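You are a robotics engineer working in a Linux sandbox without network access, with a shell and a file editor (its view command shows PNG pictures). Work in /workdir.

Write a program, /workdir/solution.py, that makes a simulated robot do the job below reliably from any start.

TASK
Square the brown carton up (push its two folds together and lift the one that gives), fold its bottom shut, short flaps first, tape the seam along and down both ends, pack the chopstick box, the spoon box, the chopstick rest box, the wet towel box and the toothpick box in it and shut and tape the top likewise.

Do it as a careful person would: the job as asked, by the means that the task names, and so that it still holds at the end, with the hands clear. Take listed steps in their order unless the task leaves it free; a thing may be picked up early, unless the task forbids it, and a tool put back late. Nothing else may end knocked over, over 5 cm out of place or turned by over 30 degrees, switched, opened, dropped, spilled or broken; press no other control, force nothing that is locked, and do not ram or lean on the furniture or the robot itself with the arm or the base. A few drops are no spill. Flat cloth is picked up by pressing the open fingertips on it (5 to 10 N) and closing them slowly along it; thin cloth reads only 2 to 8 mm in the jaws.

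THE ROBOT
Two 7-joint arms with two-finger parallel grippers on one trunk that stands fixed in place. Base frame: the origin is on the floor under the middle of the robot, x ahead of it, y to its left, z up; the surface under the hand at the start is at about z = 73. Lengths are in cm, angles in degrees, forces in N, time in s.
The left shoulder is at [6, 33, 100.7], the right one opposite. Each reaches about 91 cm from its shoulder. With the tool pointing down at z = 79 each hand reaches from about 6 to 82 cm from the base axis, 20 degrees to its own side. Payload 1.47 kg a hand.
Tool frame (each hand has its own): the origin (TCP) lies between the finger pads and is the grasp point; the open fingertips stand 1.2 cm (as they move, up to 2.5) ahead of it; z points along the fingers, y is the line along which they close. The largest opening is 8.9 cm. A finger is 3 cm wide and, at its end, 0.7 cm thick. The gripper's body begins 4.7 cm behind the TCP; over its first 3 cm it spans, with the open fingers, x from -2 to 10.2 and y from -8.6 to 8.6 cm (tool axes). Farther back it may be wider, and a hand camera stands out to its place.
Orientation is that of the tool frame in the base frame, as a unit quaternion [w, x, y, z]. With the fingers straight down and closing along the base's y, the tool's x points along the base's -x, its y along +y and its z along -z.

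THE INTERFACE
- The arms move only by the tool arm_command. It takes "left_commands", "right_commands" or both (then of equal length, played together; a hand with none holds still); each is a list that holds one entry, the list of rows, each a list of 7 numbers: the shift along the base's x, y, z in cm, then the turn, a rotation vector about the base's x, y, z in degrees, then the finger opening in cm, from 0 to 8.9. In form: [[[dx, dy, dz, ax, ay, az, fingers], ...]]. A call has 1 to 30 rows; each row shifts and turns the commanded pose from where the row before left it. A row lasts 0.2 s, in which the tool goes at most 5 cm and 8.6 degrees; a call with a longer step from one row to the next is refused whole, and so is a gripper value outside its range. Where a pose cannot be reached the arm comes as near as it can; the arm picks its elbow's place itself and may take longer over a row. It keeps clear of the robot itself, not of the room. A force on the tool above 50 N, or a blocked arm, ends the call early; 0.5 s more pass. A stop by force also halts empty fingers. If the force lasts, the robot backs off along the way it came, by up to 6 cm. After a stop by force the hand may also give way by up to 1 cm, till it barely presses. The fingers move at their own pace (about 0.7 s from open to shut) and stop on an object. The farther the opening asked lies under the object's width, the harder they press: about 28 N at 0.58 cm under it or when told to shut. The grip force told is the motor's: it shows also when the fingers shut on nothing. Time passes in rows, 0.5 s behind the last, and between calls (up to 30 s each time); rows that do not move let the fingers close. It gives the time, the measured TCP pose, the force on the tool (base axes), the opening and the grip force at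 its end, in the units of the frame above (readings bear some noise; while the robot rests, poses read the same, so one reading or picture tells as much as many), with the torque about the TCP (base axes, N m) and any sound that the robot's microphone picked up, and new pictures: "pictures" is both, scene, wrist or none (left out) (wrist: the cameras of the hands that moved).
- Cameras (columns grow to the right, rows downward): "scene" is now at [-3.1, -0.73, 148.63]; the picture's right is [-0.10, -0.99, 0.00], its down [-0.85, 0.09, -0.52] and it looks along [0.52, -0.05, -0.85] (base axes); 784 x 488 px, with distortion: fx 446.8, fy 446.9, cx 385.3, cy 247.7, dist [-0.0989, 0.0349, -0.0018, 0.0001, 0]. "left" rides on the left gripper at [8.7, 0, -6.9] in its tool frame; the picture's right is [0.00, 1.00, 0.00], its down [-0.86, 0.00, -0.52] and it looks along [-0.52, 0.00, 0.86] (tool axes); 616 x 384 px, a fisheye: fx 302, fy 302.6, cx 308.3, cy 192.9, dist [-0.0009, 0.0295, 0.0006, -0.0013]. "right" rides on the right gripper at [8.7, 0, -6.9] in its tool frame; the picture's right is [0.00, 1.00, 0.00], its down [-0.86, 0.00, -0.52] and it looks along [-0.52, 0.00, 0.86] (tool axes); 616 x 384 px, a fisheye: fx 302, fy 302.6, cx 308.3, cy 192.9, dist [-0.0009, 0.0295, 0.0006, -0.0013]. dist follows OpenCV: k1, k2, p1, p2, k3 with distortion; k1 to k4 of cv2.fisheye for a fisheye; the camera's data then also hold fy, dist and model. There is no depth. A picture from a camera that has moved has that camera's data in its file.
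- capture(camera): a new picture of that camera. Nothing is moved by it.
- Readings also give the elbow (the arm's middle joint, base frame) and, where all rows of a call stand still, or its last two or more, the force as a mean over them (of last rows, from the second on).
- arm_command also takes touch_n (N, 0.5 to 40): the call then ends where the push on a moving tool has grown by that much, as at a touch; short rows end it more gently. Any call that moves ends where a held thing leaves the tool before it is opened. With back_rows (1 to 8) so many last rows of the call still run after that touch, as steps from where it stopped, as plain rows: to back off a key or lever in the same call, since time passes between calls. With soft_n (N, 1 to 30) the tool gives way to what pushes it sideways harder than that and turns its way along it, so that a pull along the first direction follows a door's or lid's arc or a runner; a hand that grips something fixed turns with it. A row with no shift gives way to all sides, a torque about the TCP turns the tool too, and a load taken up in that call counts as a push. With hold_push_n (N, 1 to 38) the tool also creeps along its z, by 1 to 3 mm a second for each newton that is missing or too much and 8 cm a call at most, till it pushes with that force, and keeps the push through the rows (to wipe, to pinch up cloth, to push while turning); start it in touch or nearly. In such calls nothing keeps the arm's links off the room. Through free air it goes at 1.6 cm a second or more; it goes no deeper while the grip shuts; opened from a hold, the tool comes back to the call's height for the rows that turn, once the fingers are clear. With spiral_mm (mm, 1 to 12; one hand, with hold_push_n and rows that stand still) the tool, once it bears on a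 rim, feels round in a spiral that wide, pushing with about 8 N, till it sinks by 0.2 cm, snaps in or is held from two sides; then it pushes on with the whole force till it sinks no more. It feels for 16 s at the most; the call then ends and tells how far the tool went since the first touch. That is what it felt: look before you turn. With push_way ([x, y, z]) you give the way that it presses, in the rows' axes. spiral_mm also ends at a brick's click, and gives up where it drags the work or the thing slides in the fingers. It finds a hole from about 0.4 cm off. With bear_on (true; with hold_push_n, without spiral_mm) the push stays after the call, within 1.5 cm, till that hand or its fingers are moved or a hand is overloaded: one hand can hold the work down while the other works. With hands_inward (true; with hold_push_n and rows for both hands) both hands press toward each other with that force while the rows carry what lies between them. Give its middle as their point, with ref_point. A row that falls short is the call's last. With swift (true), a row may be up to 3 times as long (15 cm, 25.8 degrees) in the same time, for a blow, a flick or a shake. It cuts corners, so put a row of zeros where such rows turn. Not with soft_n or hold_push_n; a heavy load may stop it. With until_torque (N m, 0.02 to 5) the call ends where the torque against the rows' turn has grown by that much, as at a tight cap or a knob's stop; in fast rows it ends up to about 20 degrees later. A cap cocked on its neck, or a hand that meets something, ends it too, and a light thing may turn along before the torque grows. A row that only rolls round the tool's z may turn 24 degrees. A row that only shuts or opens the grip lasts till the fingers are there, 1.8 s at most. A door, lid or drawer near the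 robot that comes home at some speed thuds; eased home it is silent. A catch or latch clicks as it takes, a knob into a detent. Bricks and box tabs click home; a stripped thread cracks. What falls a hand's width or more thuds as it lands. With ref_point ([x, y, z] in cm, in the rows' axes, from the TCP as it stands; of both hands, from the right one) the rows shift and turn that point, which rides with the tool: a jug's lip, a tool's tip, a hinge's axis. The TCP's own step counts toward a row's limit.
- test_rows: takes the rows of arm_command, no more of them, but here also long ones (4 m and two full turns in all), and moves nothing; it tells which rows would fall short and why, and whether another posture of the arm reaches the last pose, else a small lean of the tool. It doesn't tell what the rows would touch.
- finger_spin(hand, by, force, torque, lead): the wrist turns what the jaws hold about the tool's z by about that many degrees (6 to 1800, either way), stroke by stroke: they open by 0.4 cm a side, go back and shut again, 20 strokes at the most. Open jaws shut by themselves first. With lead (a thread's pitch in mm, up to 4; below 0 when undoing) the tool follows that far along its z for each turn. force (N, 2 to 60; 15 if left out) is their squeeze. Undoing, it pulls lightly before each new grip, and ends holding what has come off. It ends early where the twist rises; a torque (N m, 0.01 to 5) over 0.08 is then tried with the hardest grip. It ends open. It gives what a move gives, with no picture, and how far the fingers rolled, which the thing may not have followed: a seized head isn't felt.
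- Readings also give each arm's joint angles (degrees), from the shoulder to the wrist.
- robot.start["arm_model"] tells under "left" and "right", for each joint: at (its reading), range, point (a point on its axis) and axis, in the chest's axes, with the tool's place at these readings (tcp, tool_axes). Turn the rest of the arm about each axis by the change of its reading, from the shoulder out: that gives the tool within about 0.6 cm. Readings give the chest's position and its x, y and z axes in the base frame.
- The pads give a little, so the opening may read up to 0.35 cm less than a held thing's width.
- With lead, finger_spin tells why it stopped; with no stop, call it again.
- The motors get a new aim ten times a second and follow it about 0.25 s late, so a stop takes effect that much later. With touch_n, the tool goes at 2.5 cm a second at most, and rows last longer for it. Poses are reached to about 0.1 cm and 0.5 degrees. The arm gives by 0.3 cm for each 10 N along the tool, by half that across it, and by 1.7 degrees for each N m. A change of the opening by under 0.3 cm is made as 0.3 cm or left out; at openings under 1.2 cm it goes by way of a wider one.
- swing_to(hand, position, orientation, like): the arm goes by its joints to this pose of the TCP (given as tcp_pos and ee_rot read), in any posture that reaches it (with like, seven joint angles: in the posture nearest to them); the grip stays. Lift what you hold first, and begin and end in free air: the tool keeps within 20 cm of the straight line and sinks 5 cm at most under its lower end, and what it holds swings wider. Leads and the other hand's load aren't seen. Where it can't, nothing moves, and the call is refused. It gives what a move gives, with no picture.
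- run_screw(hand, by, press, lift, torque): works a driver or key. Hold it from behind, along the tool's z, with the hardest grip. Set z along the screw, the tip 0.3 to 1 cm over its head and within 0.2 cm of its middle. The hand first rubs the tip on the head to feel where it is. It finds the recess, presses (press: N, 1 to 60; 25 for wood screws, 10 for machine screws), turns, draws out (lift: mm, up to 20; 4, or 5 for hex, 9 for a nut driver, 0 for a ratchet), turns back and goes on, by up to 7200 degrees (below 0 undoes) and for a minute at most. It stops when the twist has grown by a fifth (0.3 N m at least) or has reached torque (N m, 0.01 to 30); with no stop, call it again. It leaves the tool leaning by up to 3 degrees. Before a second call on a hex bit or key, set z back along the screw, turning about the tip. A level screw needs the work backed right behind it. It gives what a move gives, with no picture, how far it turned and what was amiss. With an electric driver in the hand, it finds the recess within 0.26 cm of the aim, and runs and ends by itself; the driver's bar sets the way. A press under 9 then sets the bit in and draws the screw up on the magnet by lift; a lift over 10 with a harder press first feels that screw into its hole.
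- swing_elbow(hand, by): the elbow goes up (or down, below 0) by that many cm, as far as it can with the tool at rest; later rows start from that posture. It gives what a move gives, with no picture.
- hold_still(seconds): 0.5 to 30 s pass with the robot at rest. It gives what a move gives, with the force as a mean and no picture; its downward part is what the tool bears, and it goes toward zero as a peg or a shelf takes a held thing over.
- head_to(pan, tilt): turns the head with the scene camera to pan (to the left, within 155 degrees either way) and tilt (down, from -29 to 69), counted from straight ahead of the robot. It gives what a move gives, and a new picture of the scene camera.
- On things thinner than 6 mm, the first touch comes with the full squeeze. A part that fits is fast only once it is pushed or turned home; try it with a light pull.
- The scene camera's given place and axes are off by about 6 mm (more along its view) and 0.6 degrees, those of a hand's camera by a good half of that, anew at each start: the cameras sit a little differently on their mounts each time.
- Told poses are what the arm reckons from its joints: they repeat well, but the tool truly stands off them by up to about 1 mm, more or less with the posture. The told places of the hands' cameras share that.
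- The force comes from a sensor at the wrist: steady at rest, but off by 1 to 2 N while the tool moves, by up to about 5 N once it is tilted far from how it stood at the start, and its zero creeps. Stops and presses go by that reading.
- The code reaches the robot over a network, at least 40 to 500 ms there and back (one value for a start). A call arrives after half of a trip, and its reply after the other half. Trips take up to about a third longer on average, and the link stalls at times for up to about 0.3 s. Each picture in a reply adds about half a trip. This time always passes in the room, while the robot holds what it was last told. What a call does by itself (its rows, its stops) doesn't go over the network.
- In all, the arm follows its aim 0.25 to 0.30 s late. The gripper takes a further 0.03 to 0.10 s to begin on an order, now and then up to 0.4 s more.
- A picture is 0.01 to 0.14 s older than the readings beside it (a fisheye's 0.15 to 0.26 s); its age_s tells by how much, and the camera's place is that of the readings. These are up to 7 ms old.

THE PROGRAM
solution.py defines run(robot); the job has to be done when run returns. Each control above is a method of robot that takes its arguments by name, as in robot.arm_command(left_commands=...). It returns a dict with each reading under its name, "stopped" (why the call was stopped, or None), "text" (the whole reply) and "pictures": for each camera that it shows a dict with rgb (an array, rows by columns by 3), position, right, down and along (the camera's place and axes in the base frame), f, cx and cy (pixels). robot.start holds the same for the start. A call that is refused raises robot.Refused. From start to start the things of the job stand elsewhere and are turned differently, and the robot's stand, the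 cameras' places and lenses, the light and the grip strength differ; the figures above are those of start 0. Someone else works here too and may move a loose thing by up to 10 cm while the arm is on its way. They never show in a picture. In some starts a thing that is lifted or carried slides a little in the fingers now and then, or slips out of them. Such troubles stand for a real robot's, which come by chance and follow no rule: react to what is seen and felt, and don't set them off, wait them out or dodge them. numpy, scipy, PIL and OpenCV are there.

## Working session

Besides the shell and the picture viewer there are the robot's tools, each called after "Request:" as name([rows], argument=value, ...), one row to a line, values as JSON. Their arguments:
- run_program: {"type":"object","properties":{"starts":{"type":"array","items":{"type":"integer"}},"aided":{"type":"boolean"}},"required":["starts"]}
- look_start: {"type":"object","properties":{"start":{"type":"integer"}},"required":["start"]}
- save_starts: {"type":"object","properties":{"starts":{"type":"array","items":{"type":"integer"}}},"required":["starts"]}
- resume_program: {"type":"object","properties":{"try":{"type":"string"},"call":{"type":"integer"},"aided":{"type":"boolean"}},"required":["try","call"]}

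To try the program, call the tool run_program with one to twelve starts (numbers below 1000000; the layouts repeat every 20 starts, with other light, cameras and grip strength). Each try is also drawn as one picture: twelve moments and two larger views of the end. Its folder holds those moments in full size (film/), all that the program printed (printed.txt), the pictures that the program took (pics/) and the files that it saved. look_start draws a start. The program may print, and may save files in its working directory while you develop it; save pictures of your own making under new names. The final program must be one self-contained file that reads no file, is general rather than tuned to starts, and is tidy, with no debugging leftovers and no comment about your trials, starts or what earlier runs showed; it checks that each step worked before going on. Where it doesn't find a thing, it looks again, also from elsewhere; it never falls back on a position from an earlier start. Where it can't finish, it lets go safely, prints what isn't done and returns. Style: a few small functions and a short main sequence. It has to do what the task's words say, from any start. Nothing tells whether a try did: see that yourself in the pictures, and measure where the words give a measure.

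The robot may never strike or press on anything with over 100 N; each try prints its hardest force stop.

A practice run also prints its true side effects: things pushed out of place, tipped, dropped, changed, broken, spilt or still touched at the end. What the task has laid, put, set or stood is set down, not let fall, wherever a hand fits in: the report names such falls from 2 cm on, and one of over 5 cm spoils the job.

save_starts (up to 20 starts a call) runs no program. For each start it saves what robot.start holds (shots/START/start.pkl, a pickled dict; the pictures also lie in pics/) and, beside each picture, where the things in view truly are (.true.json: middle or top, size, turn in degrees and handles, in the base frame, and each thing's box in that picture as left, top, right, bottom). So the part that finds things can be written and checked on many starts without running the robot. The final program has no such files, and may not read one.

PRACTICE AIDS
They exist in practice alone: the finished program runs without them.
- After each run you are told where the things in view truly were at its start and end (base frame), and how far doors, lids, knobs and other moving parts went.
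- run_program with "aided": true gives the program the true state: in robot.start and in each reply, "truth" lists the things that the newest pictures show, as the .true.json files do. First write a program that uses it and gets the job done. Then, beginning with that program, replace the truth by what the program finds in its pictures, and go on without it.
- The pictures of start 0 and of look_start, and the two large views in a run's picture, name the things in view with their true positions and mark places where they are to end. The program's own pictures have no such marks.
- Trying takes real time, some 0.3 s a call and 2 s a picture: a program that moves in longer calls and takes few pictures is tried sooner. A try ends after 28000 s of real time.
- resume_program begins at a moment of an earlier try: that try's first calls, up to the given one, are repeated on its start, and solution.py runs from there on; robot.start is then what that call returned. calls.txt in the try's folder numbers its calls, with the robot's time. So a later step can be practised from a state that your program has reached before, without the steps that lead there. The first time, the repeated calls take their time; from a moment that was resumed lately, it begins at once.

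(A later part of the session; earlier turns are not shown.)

```bash
cd /workdir; ls dev; wc -l dev/base.py dev/see.py dev/dbg.py dev/find.py dev/square.py dev/flip.py dev/fold.py dev/gun.py dev/tape.py dev/pack.py dev/m.py; cat dev/mk.sh dev/lg.sh; cat dev/base.py
```

```text
base.py
base_old.py
cam.py
caps.py
dbg.py
dry.py
e1.py
e2.py
e3.py
find.py
flip.py
fold.py
gun.py
k1.py
kin.py
lg.sh
lk.py
m.py
mk.sh
mont.py
pack.py
s1.py
s2.py
see.py
see_old.py
show.py
square.py
t1.py
t2.py
tape.py
truth.py
v034
v035
vt.py
  238 dev/base.py
  140 dev/see.py
   59 dev/dbg.py
   87 dev/find.py
   67 dev/square.py
   37 dev/flip.py
   55 dev/fold.py
   81 dev/gun.py
  101 dev/tape.py
   75 dev/pack.py
   53 dev/m.py
  993 total
cd /workdir/dev; cat base.py see.py dbg.py find.py square.py flip.py fold.py gun.py tape.py pack.py m.py $1 > ${OUT:-../solution.py}; echo "run = quiet(run)" >> ${OUT:-../solution.py}
# lg.sh run pattern-to-drop
for f in /workdir/runs/$1*/printed.txt; do echo "== $f"; grep -v -E "^ *$|${2:-zzzz}" $f | cut -c1-${3:-170}; done
import re
from collections import namedtuple
from contextlib import suppress

import cv2
import numpy as np
from scipy.spatial.transform import Rotation

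X, Y, Z = np.eye(3)
HANDS = ('left', 'right')
SIDE = {'left': 1, 'right': -1}
BOARD = 73.8
SHOULDER = {hand: np.array([6, 33 * side, 100.7]) for hand, side in SIDE.items()}


class Trouble(Exception):
    """A step did not work."""


class OutOfReach(Trouble):
    """An arm cannot take a pose."""


def vec(*a):
    return np.array(a, float)


def unit(v):
    return np.asarray(v, float) / np.linalg.norm(v)


def sin(a):
    return np.sin(np.radians(a))


def cos(a):
    return np.cos(np.radians(a))


def rot(axis, angle):
    return Rotation.from_rotvec(angle * unit(axis), degrees=True).as_matrix()


def frame(along, camera):
    """Tool axes with the fingers along one direction and the hand camera toward another."""
    z = unit(along)
    x = unit(camera - z * (camera @ z))
    return np.column_stack([x, np.cross(z, x), z])


def reach(opening):
    """How far the fingertips stand ahead of the TCP."""
    return np.sqrt(30.25 - (opening / 2 - .81) ** 2) - 2.97


def tips(point, axes, opening, x=0, y=0):
    """Waypoint that brings the spot (x, y) of the fingertips' plane to a point."""
    return point - axes @ vec(x, y, reach(opening)), axes, opening


def shifted(waypoint, shift):
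    return (waypoint[0] + shift, *waypoint[1:])


def leg(start, end):
    """Shift and rotation vector from one waypoint to another."""
    return end[0] - start[0], Rotation.from_matrix(end[1] @ start[1].T).as_rotvec(degrees=True)


def require(condition, trouble):
    if not condition:
        raise Trouble(trouble)


class Arm:
    """Kinematics of one arm, for choosing postures."""

    def __init__(self, start, hand):
        model, chest = start['arm_model'][hand], vec(*start['chest position'])
        self.at, self.range = np.array(model['at']), np.array(model['range'])
        self.points, self.axes = model['point'] + chest, [unit(a) for a in model['axis']]
        self.tcp, self.tool = model['tcp'] + chest, np.transpose(model['tool_axes'])

    def forward(self, q):
        turn, shift, points, axes = np.tile(np.eye(3), (len(q), 1, 1)), np.zeros((len(q), 3)), [], []
        for point, axis, angle in zip(self.points, self.axes, (q - self.at).T):
            points.append(turn @ point + shift)
            axes.append(turn @ axis)
            k, a = np.cross(np.eye(3), axis), angle[:, None, None]
            turn = turn @ (np.eye(3) + sin(a) * k + (1 - cos(a)) * (k @ k))
            shift = points[-1] - turn @ point
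        return turn @ self.tcp + shift, turn @ self.tool, np.stack(points, 1), np.stack(axes, 1)

    def inverse(self, waypoint, q, rounds):
        low, high = self.range[:, 0] + 2, self.range[:, 1] - 2
        for _ in range(rounds):
            tcp, tool, points, axes = self.forward(q)
            miss = np.c_[waypoint[0] - tcp, 20 * Rotation.from_matrix(waypoint[1] @ tool.transpose(0, 2, 1)).as_rotvec()]
            jac = np.concatenate([np.cross(axes, tcp[:, None] - points), 20 * axes], 2)
            free = jac * np.clip(np.minimum(q - low, high - q) / 20, .05, 1)[..., None]
            step = np.degrees(free @ np.linalg.solve(jac.transpose(0, 2, 1) @ free + .5 * np.eye(6), miss[..., None]))[..., 0]
            q = np.clip(q + step * np.minimum(1, 20 / (np.abs(step).max(1, keepdims=True) + 1e-9)), low, high)
        return q, np.linalg.norm(miss, axis=1) < .2

    def plan(self, path, now):
        """Cost and first joint angles of the most comfortable way through the waypoints."""
        q = vec(0, 10, 0, 110, 0, 20, 0) + np.random.default_rng(0).uniform(-1, 1, (90, 7)) * [70, 40, 50, 40, 170, 90, 170]
        ways = np.zeros((len(q), 0, 7))
        for i, waypoint in enumerate(path):
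            q, ok = self.inverse(waypoint, q, 15 if i else 40)
            if not ok.any():
                return np.inf, None
            q, ways = q[ok], np.concatenate([ways, q[:, None]], 1)[ok]
        height = self.forward(ways.reshape(-1, 7))[2][..., 2].reshape(ways.shape).min(1)
        margin = np.minimum(ways - self.range[:, 0], self.range[:, 1] - ways).min((1, 2))
        cost = (25 - np.minimum(margin, 25) + np.abs(ways).max(1) @ [.03, 0, .03, 0, .04, 0, 0]
                + .1 * np.abs(np.diff(ways, axis=1)).max((1, 2), initial=0) + .005 * np.abs(ways[:, 0] - now).sum(1)
                + np.maximum(0, 108 - height[:, 3]) + 2 * np.maximum(0, 90 - height[:, 5]))
        return cost.min(), ways[cost.argmin(), 0]


class Body:
    """The robot, moved through waypoints (TCP position, tool axes, opening)."""

    def __init__(self, robot):
        self.robot, self.state, self.heard, self.seen = robot, dict(robot.start), '', {}
        self.arms = {h: Arm(robot.start, h) for h in HANDS}
        self.mount = {h: np.zeros(3) for h in HANDS}
        self.aim = {h: (*self.pose(h), min(self.state[h + '_width'], 8.9)) for h in HANDS}

    def note(self, reply):
        self.state.update(reply)
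        self.heard += str(reply.get('heard') or '')
        return reply

    def pose(self, hand):
        return vec(*self.state[hand + '_tcp_pos']), Rotation.from_quat(np.roll(self.state[hand + '_ee_rot'], -1)).as_matrix()

    def force(self, hand):
        return vec(*self.state[hand + '_contact_force'])

    def look(self, camera):
        if camera in HANDS:
            self.wait(.5)
        picture = self.note(self.robot.capture(camera=camera))['pictures'][camera]
        error = self.pose(camera)[1] @ self.mount[camera] if camera in HANDS else 0
        self.seen[camera] = {**picture, 'position': vec(*picture['position']) + error}
        return self.seen[camera]

    def wait(self, seconds):
        self.note(self.robot.hold_still(seconds=seconds))

    def grip(self, hand, opening):
        """Move the fingers alone; tell how wide they stand."""
        self.go(hand, *[(*self.aim[hand][:2], opening)] * 3)
        return self.state[hand + '_width']

    def hover(self, hand, waypoint):
        """A pose like the waypoint's, high up on the hand's own side."""
        _, axes, opening = waypoint
        return vec(30, 27 * SIDE[hand], 123) + axes[:, 2] * [14, 10, 4], axes, opening

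    def retire(self, *hands):
        """Lift hands straight up and draw them to their own side, as far as their joints allow."""
        with suppress(OutOfReach):
            self.move({h: [shifted(self.aim[h], Z * np.clip(108 - self.aim[h][0][2], 0, 30)), self.hover(h, self.aim[h])] for h in hands})

    def plan(self, hand, path):
        return self.arms[hand].plan([self.hover(hand, path[0])] + path, self.state[hand + '_joint angles'])

    def prepare(self, hand, path):
        """From a retired pose, swing the arm into a posture that suits all of the waypoints."""
        cost, joints = self.plan(hand, path)
        dbg(self, 'swing', hand, round(cost, 1), None if joints is None else joints.round())
        if joints is None:
            raise OutOfReach(f'the {hand} hand cannot reach its work')
        places, axes = self.arms[hand].forward(np.linspace(self.state[hand + '_joint angles'], joints, 9)[1:])[:2]
        try:
            self.note(self.robot.swing_to(hand=hand, position=places[-1].tolist(), like=joints.tolist(),
                                          orientation=np.roll(Rotation.from_matrix(axes[-1]).as_quat(), 1).tolist()))
            self.aim[hand] = (*self.pose(hand), self.aim[hand][2])
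        except self.robot.Refused:
            dbg(self, 'REFUSED')
            self.go(hand, *[(place, turn, self.aim[hand][2]) for place, turn in zip(places, axes)])

    def move(self, ways, step=4.5, turn=8, holding=False, **options):
        """Lead the hands through their waypoints in step with each other; tell whether a touch ended it."""
        poses, last = [], self.aim
        for stage in zip(*ways.values()):
            legs = {h: leg(last[h], w) for h, w in zip(ways, stage)}
            n = int(np.ceil(max(.1, *(max(np.linalg.norm(d) / step, np.linalg.norm(r) / turn) for d, r in legs.values()))))
            poses += [{h: (last[h][0] + d * k / n, Rotation.from_rotvec(r * k / n, degrees=True).as_matrix() @ last[h][1], w[2])
                       for (h, (d, r)), w in zip(legs.items(), stage)} for k in range(1, n + 1)]
            last = poses[-1]
        while poses:
            batch, poses = poses[:30], poses[30:]
            rows = {h + '_commands': [[np.r_[(*leg(a[h], b[h]), b[h][2])].tolist() for a, b in zip([self.aim] + batch, batch)]] for h in ways}
            stopped = self.note(self.robot.arm_command(**rows, **options))['stopped']
            if not stopped:
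                self.aim.update(batch[-1])
                self.check_arrival(ways)
                continue
            row = min(int((re.findall(r'row (\d+)', stopped) or [len(batch)])[0]), len(batch)) - 1
            self.aim.update({h: (*self.pose(h), batch[row][h][2]) for h in ways})
            if 'as much as was asked' in stopped:
                return True
            dbg(self, 'STOP', stopped[:90])
            if 'left the tool' not in stopped or holding:
                raise Trouble(stopped)
            return self.move({h: [p[h] for p in batch[row:] + poses] for h in ways}, step + .01, turn + .01, **options)
        return False

    def check_arrival(self, hands):
        for hand in hands:
            shift, turn = map(np.linalg.norm, leg(self.pose(hand), self.aim[hand]))
            if max(shift, turn / 4) > 2.2 + .15 * np.linalg.norm(self.force(hand)):
                dbg(self, 'SHORT', self.aim[hand][0], shift, turn, self.state[hand + '_joint angles'])
                raise OutOfReach(f'the {hand} hand fell short of its aim')

    def go(self, hand, *way, **options):
        return self.move({hand: way}, **options)

    def nudge(self, hand, shift, **options):
        return self.go(hand, shifted(self.aim[hand], shift), **options)

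    def press(self, hand, way, force, stiffness=25, most=2, rest=0):
        """Creep along a direction until the hand pushes that hard; tell how far it went."""
        gone = 0
        for _ in range(10):
            missing = force + (self.force(hand) - rest) @ way
            step = min(missing / stiffness, most - gone)
            if abs(missing) < .1 * force + .3 or abs(step) < .01:
                break
            gone += step
            self.nudge(hand, way * step, step=.3)
        dbg(self, 'press', hand, force, force - missing, gone)
        require(missing < .45 * force, f'the {hand} hand feels nothing to press on')
        return gone
```

```bash
cd /workdir; cat dev/gun.py dev/m.py
```

```text
def find_gun(body, board):
    return find(body, GUNS, board, span=(26, 54), turns=range(-45, 315, 8))


def face(gun):
    """1 for a gun that lies on its back, -1 for one that lies turned over and 0 for one on its edge."""
    return (gun.thing is GUN) - (gun.thing is GUN_OVER)


def gun_grip(gun, opening, up=0, ahead=0):
    heading = rot(Z, gun.yaw)[:, 0]
    return gun.place + heading * ahead + Z * (3 + up), frame(-Z, heading), opening


def tipping(gun, home):
    """Way that tips the gun up on its nose: held level, its weight would turn it in the jaws."""
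    end = vec(np.clip(gun.place[0], 42 - 12 * cos(gun.yaw), 56 - 11 * cos(gun.yaw)), home.place[1], BOARD)
    grips = {a: gun_grip(gun, 0, 18.4 * sin(a) + 3.1 * (cos(a) - 1)) for a in range(4, 69, 4)}
    return [(place + (end - gun.place) * (a / 68) ** 2, axes @ rot(Y, -a), 0) for a, (place, axes, _) in grips.items()]


def turning(gun, pose):
    """Way that swings the tipped-up gun round to its working side, right of the carton."""
    yaws = [gun.yaw, *[yaw for yaw in (0, 40, 80, 120, 150, 280, 240, 210) if min(gun.yaw, 180) < yaw < max(gun.yaw, 180)]]
    return [(vec(np.interp(yaw, [60, 150], [44, 48]), pose.place[1] - np.interp(yaw, [120, 150], [32, 29]), np.interp(yaw, [40, 150], [99, 109])),
             rot(Z, yaw) @ frame(-Z, X) @ rot(Y, -np.interp(yaw, [80, 150], [68, 85])), 0) for yaw in yaws]


def topple(body, gun):
    """Push a gun that has fallen and stands on its edge over onto its back."""
    way = rot(Z, gun.yaw)[:, 1] * (1 if gun.thing is GUNS[2] else -1)
    reel = gun.place + rot(Z, gun.yaw) @ gun.thing.parts[1].mean(0) * [1, 1, 0]
    path = [tips(reel + way * push + Z * up, frame(-Z, X), 0) for push, up in ((-6, 22), (-6, 9.3), (3, 9.3))]
    body.prepare('right', path)
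    body.go('right', path[0])
    body.go('right', *path[1:], step=.5, touch_n=12)
    body.retire('right')


def take_gun(body, board, home, pose):
    """Slide the jaws up the handle as far as the reel, tip the gun up and swing it round; return how it lay."""
    gun = find_gun(body, board)
    heading = rot(Z, gun.yaw)[:, 0]
    body.prepare('right', [viewpoints('right', gun, heading)[0], gun_grip(gun, 6), tipping(gun, home)[-1], *turning(gun, pose)])
    gun = approach(body, 'right', GUNS, gun, lambda gun: [gun_grip(gun, 6, up, -1.5) for up in (14, 11)], heading)
    if not face(gun):
        body.retire('right')
        topple(body, gun)
        raise Trouble('the tape gun stood on its edge')
    require(not body.go('right', gun_grip(gun, 6, .6, -1.5), step=.6, touch_n=5), 'something is in the way of the handle')
    body.grip('right', 2.8)
    body.go('right', *[gun_grip(gun, 2.8, .6, a) for a in (1.6, 1.6, .8)], gun_grip(gun, 2.8, 0, .8), step=.6)
    if not 1.7 < body.grip('right', 0) < 2.7:
        body.grip('right', 6)
        raise Trouble('the handle is not in the jaws')
    dbg(body, 'grip', body.state['right_finger_force'])
    body.go('right', *tipping(gun, home), step=1.5, holding=True)
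    dbg(body, 'gun')
    body.go('right', *turning(gun, pose), holding=True)
    return gun


def put_gun(body, gun, home, pose):
    """Swing the gun back and lay it down with its reel where it was at first."""
    home = home._replace(place=home.place + Y * 2.6 * (1 - face(gun)))
    way = [shifted(waypoint, Z * .7) for waypoint in tipping(home, home)[::-1]]
    body.go('right', *turning(home, pose)[::-1], shifted(way[0], Z * 4), holding=True)
    body.go('right', *way, gun_grip(home, 0, 1), step=1.5, holding=True)
    body.go('right', gun_grip(home, 0, -1), step=.3, touch_n=6)
    dbg(body, 'gun down', body.aim['right'][0][2] - gun_grip(home, 0)[0][2])
    body.grip('right', 6)
    body.retire('right')


def tidy_gun(body, board, home, pose):
    """Put the gun back in its place if it has fallen."""
    gun = find_gun(body, board)
    if not face(gun) or abs(gun.yaw - home.yaw) > 20 or np.linalg.norm(corners(gun).mean(0) - corners(home).mean(0)) > 4.5:
        put_gun(body, take_gun(body, board, home, pose), home, pose)


# Each box's place in the carton: along it, across it (1 and -1 are pushed to a wall) and above the board.
SLOTS = [(0, 1, .8), (4.2, -1, .8), (-5.2, 0, .8), (-4.6, 0, 3.8), (6.5, .4, .8)]


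def attempt(body, step, *args):
    """Run a step, each of which begins by looking, until it has worked."""
    for remaining in range(6)[::-1]:
        try:
            return step(body, *args)
        except Trouble as trouble:
            print(f'TROUBLE {step.__name__}: {trouble}')
            dbg(body, 'angles')
            body.retire(*HANDS)
            if not remaining:
                raise


def steps(body):
    """Look the table over and list the steps of the job."""
    body.retire(*HANDS)
    board = attempt(body, lambda body: find(body, [MAT], Pose(vec(50, 0, BOARD), 0), span=(25, 25)))
    home = attempt(body, find_gun, board)
    with suppress(Trouble):
        home = calibrate(body, home)
    body.retire('right')
    place = np.clip(vec(53, 0, BOARD), board.place - [7, 6, 0], board.place + [7.5, 5, 0])
    spot = Pose(place, 1.1 * place[1])
    return [('squaring the carton', square, board),
            ('standing it bottom up', flip, TUBE, Pose(board.place + Y * 4, 0), spot),
            ('folding the bottom', fold, STANDING, HALF_SHUT, spot),
            ('taping the bottom', seal, HALF_SHUT, spot, board, home, []),
            ('putting the tape gun aside', tidy_gun, board, home, spot),
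            ('laying it on its side', flip, HALF_SHUT, spot, spot),
            ('standing it upright', flip, LYING, spot, spot),
            *[(f'packing the {box.name}', pack, box, slot, spot, board, []) for box, slot in zip(BOXES, SLOTS)],
            ('folding the top', fold, HALF_SHUT, SHUT, spot),
            ('taping the top', seal, SHUT, spot, board, home, []),
            ('putting the tape gun back', tidy_gun, board, home, spot)]


def run(robot):
    body, todo = Body(robot), [('the whole job',)]
    try:
        todo = steps(body)
        while todo:
            attempt(body, *todo[0][1:])
            todo.pop(0)
        dbg(body, 'angles')
        print('DONE')
    except (Trouble, robot.Refused) as trouble:
        print(f'Stopped: {trouble}. Not done:', ', '.join(step[0] for step in todo))
```

```bash
cd /workdir; cat dev/see.py dev/dbg.py dev/find.py
```

```text
Thing = namedtuple('Thing', 'name colour parts')
Pose = namedtuple('Pose', 'place yaw thing', defaults=[None])
# Middle and half range of the hue, and the least saturation.
COLOURS = {'teal': (181, 24, .2), 'brown': (36, 19, .2), 'red': (0, 16, .3), 'orange': (14, 29, .5), 'yellow': (52, 14, .4),
           'green': (122, 36, .15), 'blue': (226, 20, .35)}


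def block(x, y, z, foot=(0, 0, 0)):
    return np.array([(a * x / 2, b * y / 2, c) for a in (-1, 1) for b in (-1, 1) for c in (0, z)]) + foot


def carton(across, height, along=24.2):
    return Thing('carton', 'brown', [block(across, along, height)])


def tape_gun(roll, pitch=0):
    """Handle and reel of the gun, lying on the board in some attitude."""
    reel = np.array([(7.6 + 5.3 * cos(a), 2.6 + 5.3 * sin(a), z) for a in range(0, 360, 15) for z in (-2.5, 2.5)])
    parts = [part @ (rot(Y, -pitch) @ rot(X, roll)).T for part in (block(12.8, 2.2, 3.2, (-4.8, 0, -1.6)), reel)]
    return Thing('tape gun', 'orange', [part - Z * (parts[1][:, 2].min() - .5 * abs(cos(roll))) for part in parts])


MAT = Thing('board', 'teal', [block(35, 92, 0)])
FLAT, TUBE, STANDING = carton(27.2, .9, 41), carton(27.2, 17.6), carton(17.6, 27.2)
HALF_SHUT, LYING, SHUT = carton(17.6, 18.7), carton(18.7, 17.6), carton(17.6, 10.3)
GUN, GUN_OVER = tape_gun(0), tape_gun(180)
GUNS = [GUN, GUN_OVER, tape_gun(90, 5), tape_gun(-90, 21)]
BOXES = [Thing('chopstick box', 'red', [block(22.5, 4.2, 3)]), Thing('spoon box', 'blue', [block(14, 5, 3.6)]),
         Thing('chopstick rest box', 'green', [block(11, 4.5, 3)]), Thing('wet towel box', 'white', [block(12.5, 5, 3.6)]),
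         Thing('toothpick box', 'yellow', [block(7.5, 4.2, 3.2)])]


def size(thing):
    return np.ptp(thing.parts[0], axis=0)


def corners(pose):
    return pose.place + np.concatenate(pose.thing.parts) @ rot(Z, pose.yaw).T


def pixels(picture, points):
    """Where points of the base frame show in a picture; -1 where they do not."""
    q = (points - picture['position']) @ np.transpose([picture['right'], picture['down'], picture['along']])
    k, ahead = picture.get('dist', np.zeros(5)), q[..., 2:] > .3 * np.linalg.norm(q, axis=-1, keepdims=True)
    spot = q[..., :2] / np.where(ahead, q[..., 2:], 1)
    r = np.linalg.norm(spot, axis=-1, keepdims=True) + 1e-9
    if picture.get('model') == 'fisheye':
        spot *= np.arctan(r) / r * np.polyval([*k[::-1], 1], np.arctan(r) ** 2)
    else:
        spot = spot * np.polyval([k[4], k[1], k[0], 1], r * r) + 2 * spot * (spot @ [[k[3]], [k[2]]]) + r * r * [k[3], k[2]]
    spot = spot * [picture['f'], picture.get('fy', picture['f'])] + [picture['cx'], picture['cy']]
    return np.where(ahead, spot, -1).astype(np.float32)


def blur(image, width):
    return cv2.GaussianBlur(np.float32(image), (0, 0), width)


def tint(picture, colour):
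    """How much each pixel looks like a colour, from 0 to 1."""
    hue, saturation, value = cv2.split(cv2.cvtColor(blur(picture['rgb'], .7), cv2.COLOR_RGB2HSV))
    if colour == 'white':
        teal = tint(picture, 'teal') * value
        board = (blur(teal * value, 20) + 255) / (blur(teal, 20) + 1)
        return np.clip((value / board - 1.15) / .35, 0, 1) * np.clip((.38 - saturation) / .1, 0, 1)
    middle, spread, least = COLOURS[colour]
    return np.clip((spread - abs((hue - middle + 180) % 360 - 180)) / 8 + .5, 0, 1) * np.clip((saturation - least) / .12 + .5, 0, 1)


def plan_view(picture, colour, middle, cell, half):
    """The picture laid out on the level plane through a point: the colour's tint, a shade that is 1 for the colour,
    0 for the board and a half for all else, and which cells are in view."""
    own = tint(picture, colour)
    layers = np.dstack([own, own if colour == 'teal' else (own + 1 - tint(picture, 'teal')) / 2, np.ones_like(own)])
    columns, rows = [np.arange(-n, n + 1) * cell for n in np.broadcast_to(half, 2)]
    spots = pixels(picture, middle + rows[:, None, None] * Y + columns[:, None] * X)
    own, shade, seen = cv2.split(cv2.remap(np.float32(layers), spots, None, cv2.INTER_LINEAR))
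    return own, shade, cv2.erode(seen, np.ones((5, 5)))


def silhouette(picture, pose, middle, cell, half):
    """The cells of a plan view that a thing covers."""
    mask, eye = np.zeros((2 * half + 1,) * 2, np.uint8), picture['position'] - middle
    for part in pose.thing.parts:
        rays = pose.place + part @ rot(Z, pose.yaw).T - picture['position']
        outline = cv2.convexHull(np.float32((eye - rays * eye[2] / rays[:, 2:])[:, :2] / cell + half))
        cv2.fillConvexPoly(mask, np.int32(outline * 16), 1, cv2.LINE_8, 4)
    return np.float32(mask)


def bounds(things, place):
    """The point above a place at the height of the things' top, and a radius that holds their silhouettes."""
    points = np.concatenate([part for thing in things for part in thing.parts])
    return place + Z * points[:, 2].max(), 1.3 * np.linalg.norm(points, axis=1).max()


def match(picture, things, around, span=(14, 14), turns=range(-30, 31, 5), cell=.5):
    """The pose within a span, among some attitudes and turns, whose silhouette stands out best, and its score."""
    middle, radius = bounds(things, around.place)
    half, steps = round(radius / cell) + 9, np.int32(np.divide(span, cell))
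    own, shade, seen = plan_view(picture, things[0].colour, middle, cell, half + steps)
    poses, scores = [Pose(around.place, around.yaw + turn, thing) for thing in things for turn in turns], []
    for pose in poses:
        mask = silhouette(picture, pose, middle, cell, half)
        edge = mask - blur(mask, 3)
        fill = cv2.matchTemplate(own, mask, cv2.TM_CCORR) / mask.sum()
        scores.append(cv2.matchTemplate((shade - .5) * seen, edge, cv2.TM_CCORR) / (edge * mask).sum() * np.clip(.3 + fill, 0, 1))
    best, row, column = np.unravel_index(np.argmax(scores), np.shape(scores))
    return poses[best]._replace(place=around.place + vec(*([column, row] - steps), 0) * cell), np.max(scores)


def fit(picture, pose, cell=.1):
    """Fit a thing's outline, which may swell or shrink, to the edges near it; return the pose and a quality from 0 to 1."""
    for window in (16, 10):
        middle, radius = bounds([pose.thing], pose.place)
        half, offsets = round(radius / cell) + 20, np.arange(-window, window + 1)
        own, shade, seen = plan_view(picture, pose.thing.colour, middle, cell, half)
        mask = silhouette(picture, pose, middle, cell, half)
        rim = np.concatenate(cv2.findContours(np.uint8(mask), cv2.RETR_EXTERNAL, cv2.CHAIN_APPROX_NONE)[0])[::3, 0]
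        normals = -np.dstack(np.gradient(blur(mask, 4))[::-1])[rim[:, 1], rim[:, 0]]
        normals /= np.linalg.norm(normals, axis=1, keepdims=True) + 1e-9
        rays, arms = np.float32(rim[:, None] + offsets[:, None] * normals[:, None]), (rim - half) * cell
        profiles = cv2.remap(blur(shade, 1.5), rays, None, cv2.INTER_LINEAR)
        drops = (profiles[:, :-4] - profiles[:, 4:]) * cv2.remap(seen, rays, None, cv2.INTER_NEAREST)[:, 4:]
        misses, strength = offsets[2:-2][drops.argmax(1)] * cell, np.clip(drops.max(1) / .3, 0, 1) ** 2
        slopes = np.c_[normals, np.radians(arms[:, 0] * normals[:, 1] - arms[:, 1] * normals[:, 0]), (normals @ rot(Z, pose.yaw)[:2, :2]) ** 2]
        weights = strength
        for tolerance in (1, .7, .5, .3, .2, .2):
            change = np.linalg.solve(slopes.T * weights @ slopes + np.diag([.3, .3, .01, 2, 2]), slopes.T * weights @ misses)
            weights = strength / (1 + ((misses - slopes @ change) / tolerance) ** 4)
        pose = Pose(pose.place + vec(*change[:2], 0), pose.yaw + change[2], pose.thing)
    return pose, weights.mean() * min(1, .3 + np.average(own, weights=mask))


def showing(picture, colour, pose):
    """The square centimetres of a thing's silhouette in which a colour shows, as a mask."""
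    middle, radius = bounds([pose.thing], pose.place)
    return silhouette(picture, pose, middle, 1, round(radius)) * (plan_view(picture, colour, middle, 1, round(radius))[0] > .7)


import pickle
np.set_printoptions(precision=1, suppress=True, linewidth=200)
LOG, SEEN = [], {}
def truths(b): return {t['name']: t for t in b.state.get('truth') or []}
def label(th): return [k for k, v in {**{f'GUNS[{i}]': x for i, x in enumerate(GUNS)}, **{f'BOXES[{i}]': x for i, x in enumerate(BOXES)}, **globals()}.items() if v is th][0]
def true_pose(b, th):
    T = truths(b); n = {'board': 'teal prep board', 'carton': 'brown carton', 'tape gun': 'red tape gun'}.get(th.name, th.name)
    if n not in T: return None
    t = T[n]; c = vec(*t['centre'][:2], BOARD); y = t['yaw']
    if th.name == 'tape gun': return Pose(c + rot(Z, y) @ vec(-4.1, -1.7 * cos(t['tilt']), 0), y, th)
    if th.name not in ('board', 'carton'): return Pose(c, y, th)
    y = y % 180 - 90; R = rot(Z, y)
    if th is MAT or th is TUBE: return Pose(c, y, th)
    if th is FLAT: return Pose(c + R @ vec(0, -8.8, 0), y, th)
    if th is LYING: return Pose(c + R @ vec(-4.15, 0, 0), y, th)
    return Pose(c + R @ vec(8.7 if t['centre'][2] > 84 else -8.7, 0, 0), y, th)
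def AID(b, pose, tol=2):
    t = true_pose(b, pose.thing)
    if t is None or (pose.thing.name == 'tape gun' and pose.thing is not GUN): return pose
    d = (t.yaw - pose.yaw + 90) % 180 - 90
    if np.linalg.norm(t.place - pose.place) > tol or abs(d) > 5 * tol: print('   AIDED'); return Pose(t.place, pose.yaw + d, pose.thing)
    return pose
def dbg(b, tag, *a):
    l = b.state; head = '%5.0f %s' % (l['t'], tag)
    for n, t in truths(b).items():
        if n.endswith(('box', 'gun', 'carton')):
            if n in SEEN and np.linalg.norm(np.subtract(SEEN[n], t['centre'])) > 1.5 and n != 'brown carton' and t['centre'][2] < 81: print('      moved', n, SEEN[n], t['centre'], t['yaw'], t['tilt'])
            SEEN[n] = t['centre']
    if a and isinstance(a[0], Pose):
        p, q = a; th = p.thing; t = true_pose(b, th); cam = list(l['pictures'])[0]
        print(head, label(th), p.place[:2], round(p.yaw, 1), 'q', ' '.join('%.2f' % x for x in np.ravel(q)), 'err', None if t is None else np.r_[(p.place - t.place)[:2], (p.yaw - t.yaw + 90) % 180 - 90])
        LOG.append(dict(tag=tag, t=l['t'], thing=label(th), pose=tuple(p)[:2], true=t and tuple(t)[:2], picture=b.seen[cam], truth=truths(b), q=q))
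        pickle.dump(LOG[-1], open('look%03d.pkl' % len(LOG), 'wb')); LOG[-1] = None
    elif tag == 'angles':
        if 'truth' not in b.robot.start: return
        b.note(b.robot.capture(camera='scene')); T = truths(b); g = lambda n: T.get('brown carton ' + n, {}).get('now', '-'); c = T.get('brown carton', {})
        print(head, 'W', g('left wall'), g('right wall'), g('back wall'), 'B', *[g(k + ' bottom flap') for k in ('left', 'right', 'front', 'back')], 'T', *[g(k + ' top flap') for k in ('left', 'right', 'front', 'back')], *[c.get(k) for k in ('centre', 'yaw', 'tilt')])
    elif tag == 'gun':
        if 'truth' not in b.robot.start: return
        b.note(b.robot.capture(camera='right')); t = truths(b).get('red tape gun'); p, R = b.pose('right')
        print(head, t and (vec(*t['centre']) - p) @ R, t and t['tilt'], 'T', l['right_torque'], 'F', l['right_contact_force'])
    elif tag == 'box':
        if 'truth' not in b.robot.start: return
        b.note(b.robot.capture(camera=a[1])); t = truths(b).get(a[0]); c = truths(b).get('brown carton inside', {})
        print(head, a[0], t and (t['centre'], t['yaw'], t['tilt']), 'tcp', b.pose(a[1])[0], 'carton', c.get('centre', c.get('top')), c.get('yaw'))
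    elif tag == 'press': print(head, a[0], a[1], np.round(a[2:], 1))
    elif tag in ('swing', 'STOP', 'SHORT', 'REFUSED', 'bare', 'area'):
        print(head, *a)
    else:
        print(head, *[round(x, 2) if isinstance(x, float) else x for x in a], *[f"{h[0]}{b.pose(h)[0].round(1)}F{np.round(l[h + '_contact_force']).astype(int)}w{l[h + '_width']:.1f}" for h in HANDS if b.pose(h)[0][2] < 116])
def quiet(f):
    def g(robot):
        try: f(robot)
        except BaseException:
            import traceback; print(traceback.format_exc()[-900:])
        print(' ' * 2500)
    return g


def viewpoints(hand, pose, camera=X):
    """Waypoints within reach from which a hand's camera looks down on a thing, the steepest view first."""
    points, views = corners(pose), []
    top = (points.max(0) + points.min(0)) * [.5, .5, 0] + Z * points[:, 2].max()
    for slant in (0, -19, 19, 35):
        axes = frame(camera * sin(23 - slant) - Z * cos(23 - slant), camera)
        tcp = top + 32 * (camera * sin(slant) + Z * cos(slant)) - axes @ vec(8.7, 0, -6.9)
        if 26 < np.linalg.norm(tcp - 24.5 * axes[:, 2] - SHOULDER[hand]) < 66:
            views.append((tcp, axes, 8.9))
    require(views, f'the {pose.thing.name} is out of reach')
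    return views


def find(body, things, around, sure=.25, hands=('right',), **search):
    """Search for a thing with the head camera and, unless it shows clearly there, with the hands' cameras."""
    pose, score = match(body.look('scene'), things, around, **search)
    dbg(body, 'find', pose, score)
    for hand in hands:
        if score < sure:
            view = viewpoints(hand, Pose(vec(around.place[0], 28 * SIDE[hand], BOARD + 10), 0, things[0]))[0]
            body.prepare(hand, [view])
            body.go(hand, view)
            other = match(body.look(hand), things, around, **search)
            dbg(body, 'find again', *other)
            pose, score = max((pose, score), other, key=lambda found: found[1])
            body.retire(hand)
    pose = AID(body, pose, 5)
    require(score > .2, f'the {pose.thing.name} is not to be seen')
    return pose


def survey(body, hand, things, pose, camera=X):
    """Measure a thing's pose with a hand's camera, changing the view until the outline fits well."""
    for number, least in enumerate((.5, .45, .4, .35, .3)):
        views = viewpoints(hand, pose, camera)
        body.go(hand, views[number % len(views)])
        picture = body.look(hand)
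        found, quality = fit(picture, match(picture, things, pose)[0])
        dbg(body, 'survey', found, quality)
        if quality > least:
            found = AID(body, found)
            if np.linalg.norm(found.place - pose.place) < 6:
                return found
            pose = found
    raise Trouble(f'the {pose.thing.name} is not where it was seen')


def moved(body, pose):
    """Whether the board has come to show where the head camera last saw a thing."""
    before = showing(body.seen['scene'], pose.thing.colour, pose)
    bare = np.sum(before * showing(body.look('scene'), 'teal', pose))
    dbg(body, 'bare', pose.thing.name, bare)
    return bare > 3


def approach(body, hand, things, pose, above, camera=X):
    """Survey a thing and lead the hand to waypoints above it, once more if it has been moved meanwhile."""
    for _ in range(2):
        pose = survey(body, hand, things, pose, camera)
        body.go(hand, *above(pose))
        if not moved(body, pose):
            break
    return pose


def measure(body, shape, around):
    """Find the carton and survey it with the right hand, which ends retired."""
    pose = find(body, [shape], around)
    body.prepare('right', viewpoints('right', pose)[:1])
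    pose = survey(body, 'right', [shape], pose)
    body.retire('right')
    return pose


def calibrate(body, gun):
    """Learn how far the right camera sits off its told place by surveying the gun from two sides; return the gun's pose."""
    body.prepare('right', [viewpoints('right', gun, camera)[0] for camera in (Y, X, -Y)])
    gun = survey(body, 'right', [GUN], gun, Y)
    body.go('right', viewpoints('right', gun)[0])
    error = (gun.place - survey(body, 'right', [GUN], gun, -Y).place) / 2
    if np.linalg.norm(error) < 1:
        body.mount['right'] = error @ body.pose('right')[1]
    dbg(body, 'mount', body.mount['right'] * 10)
    body.go('right', viewpoints('right', gun)[0])
    return gun._replace(place=gun.place - error)
```

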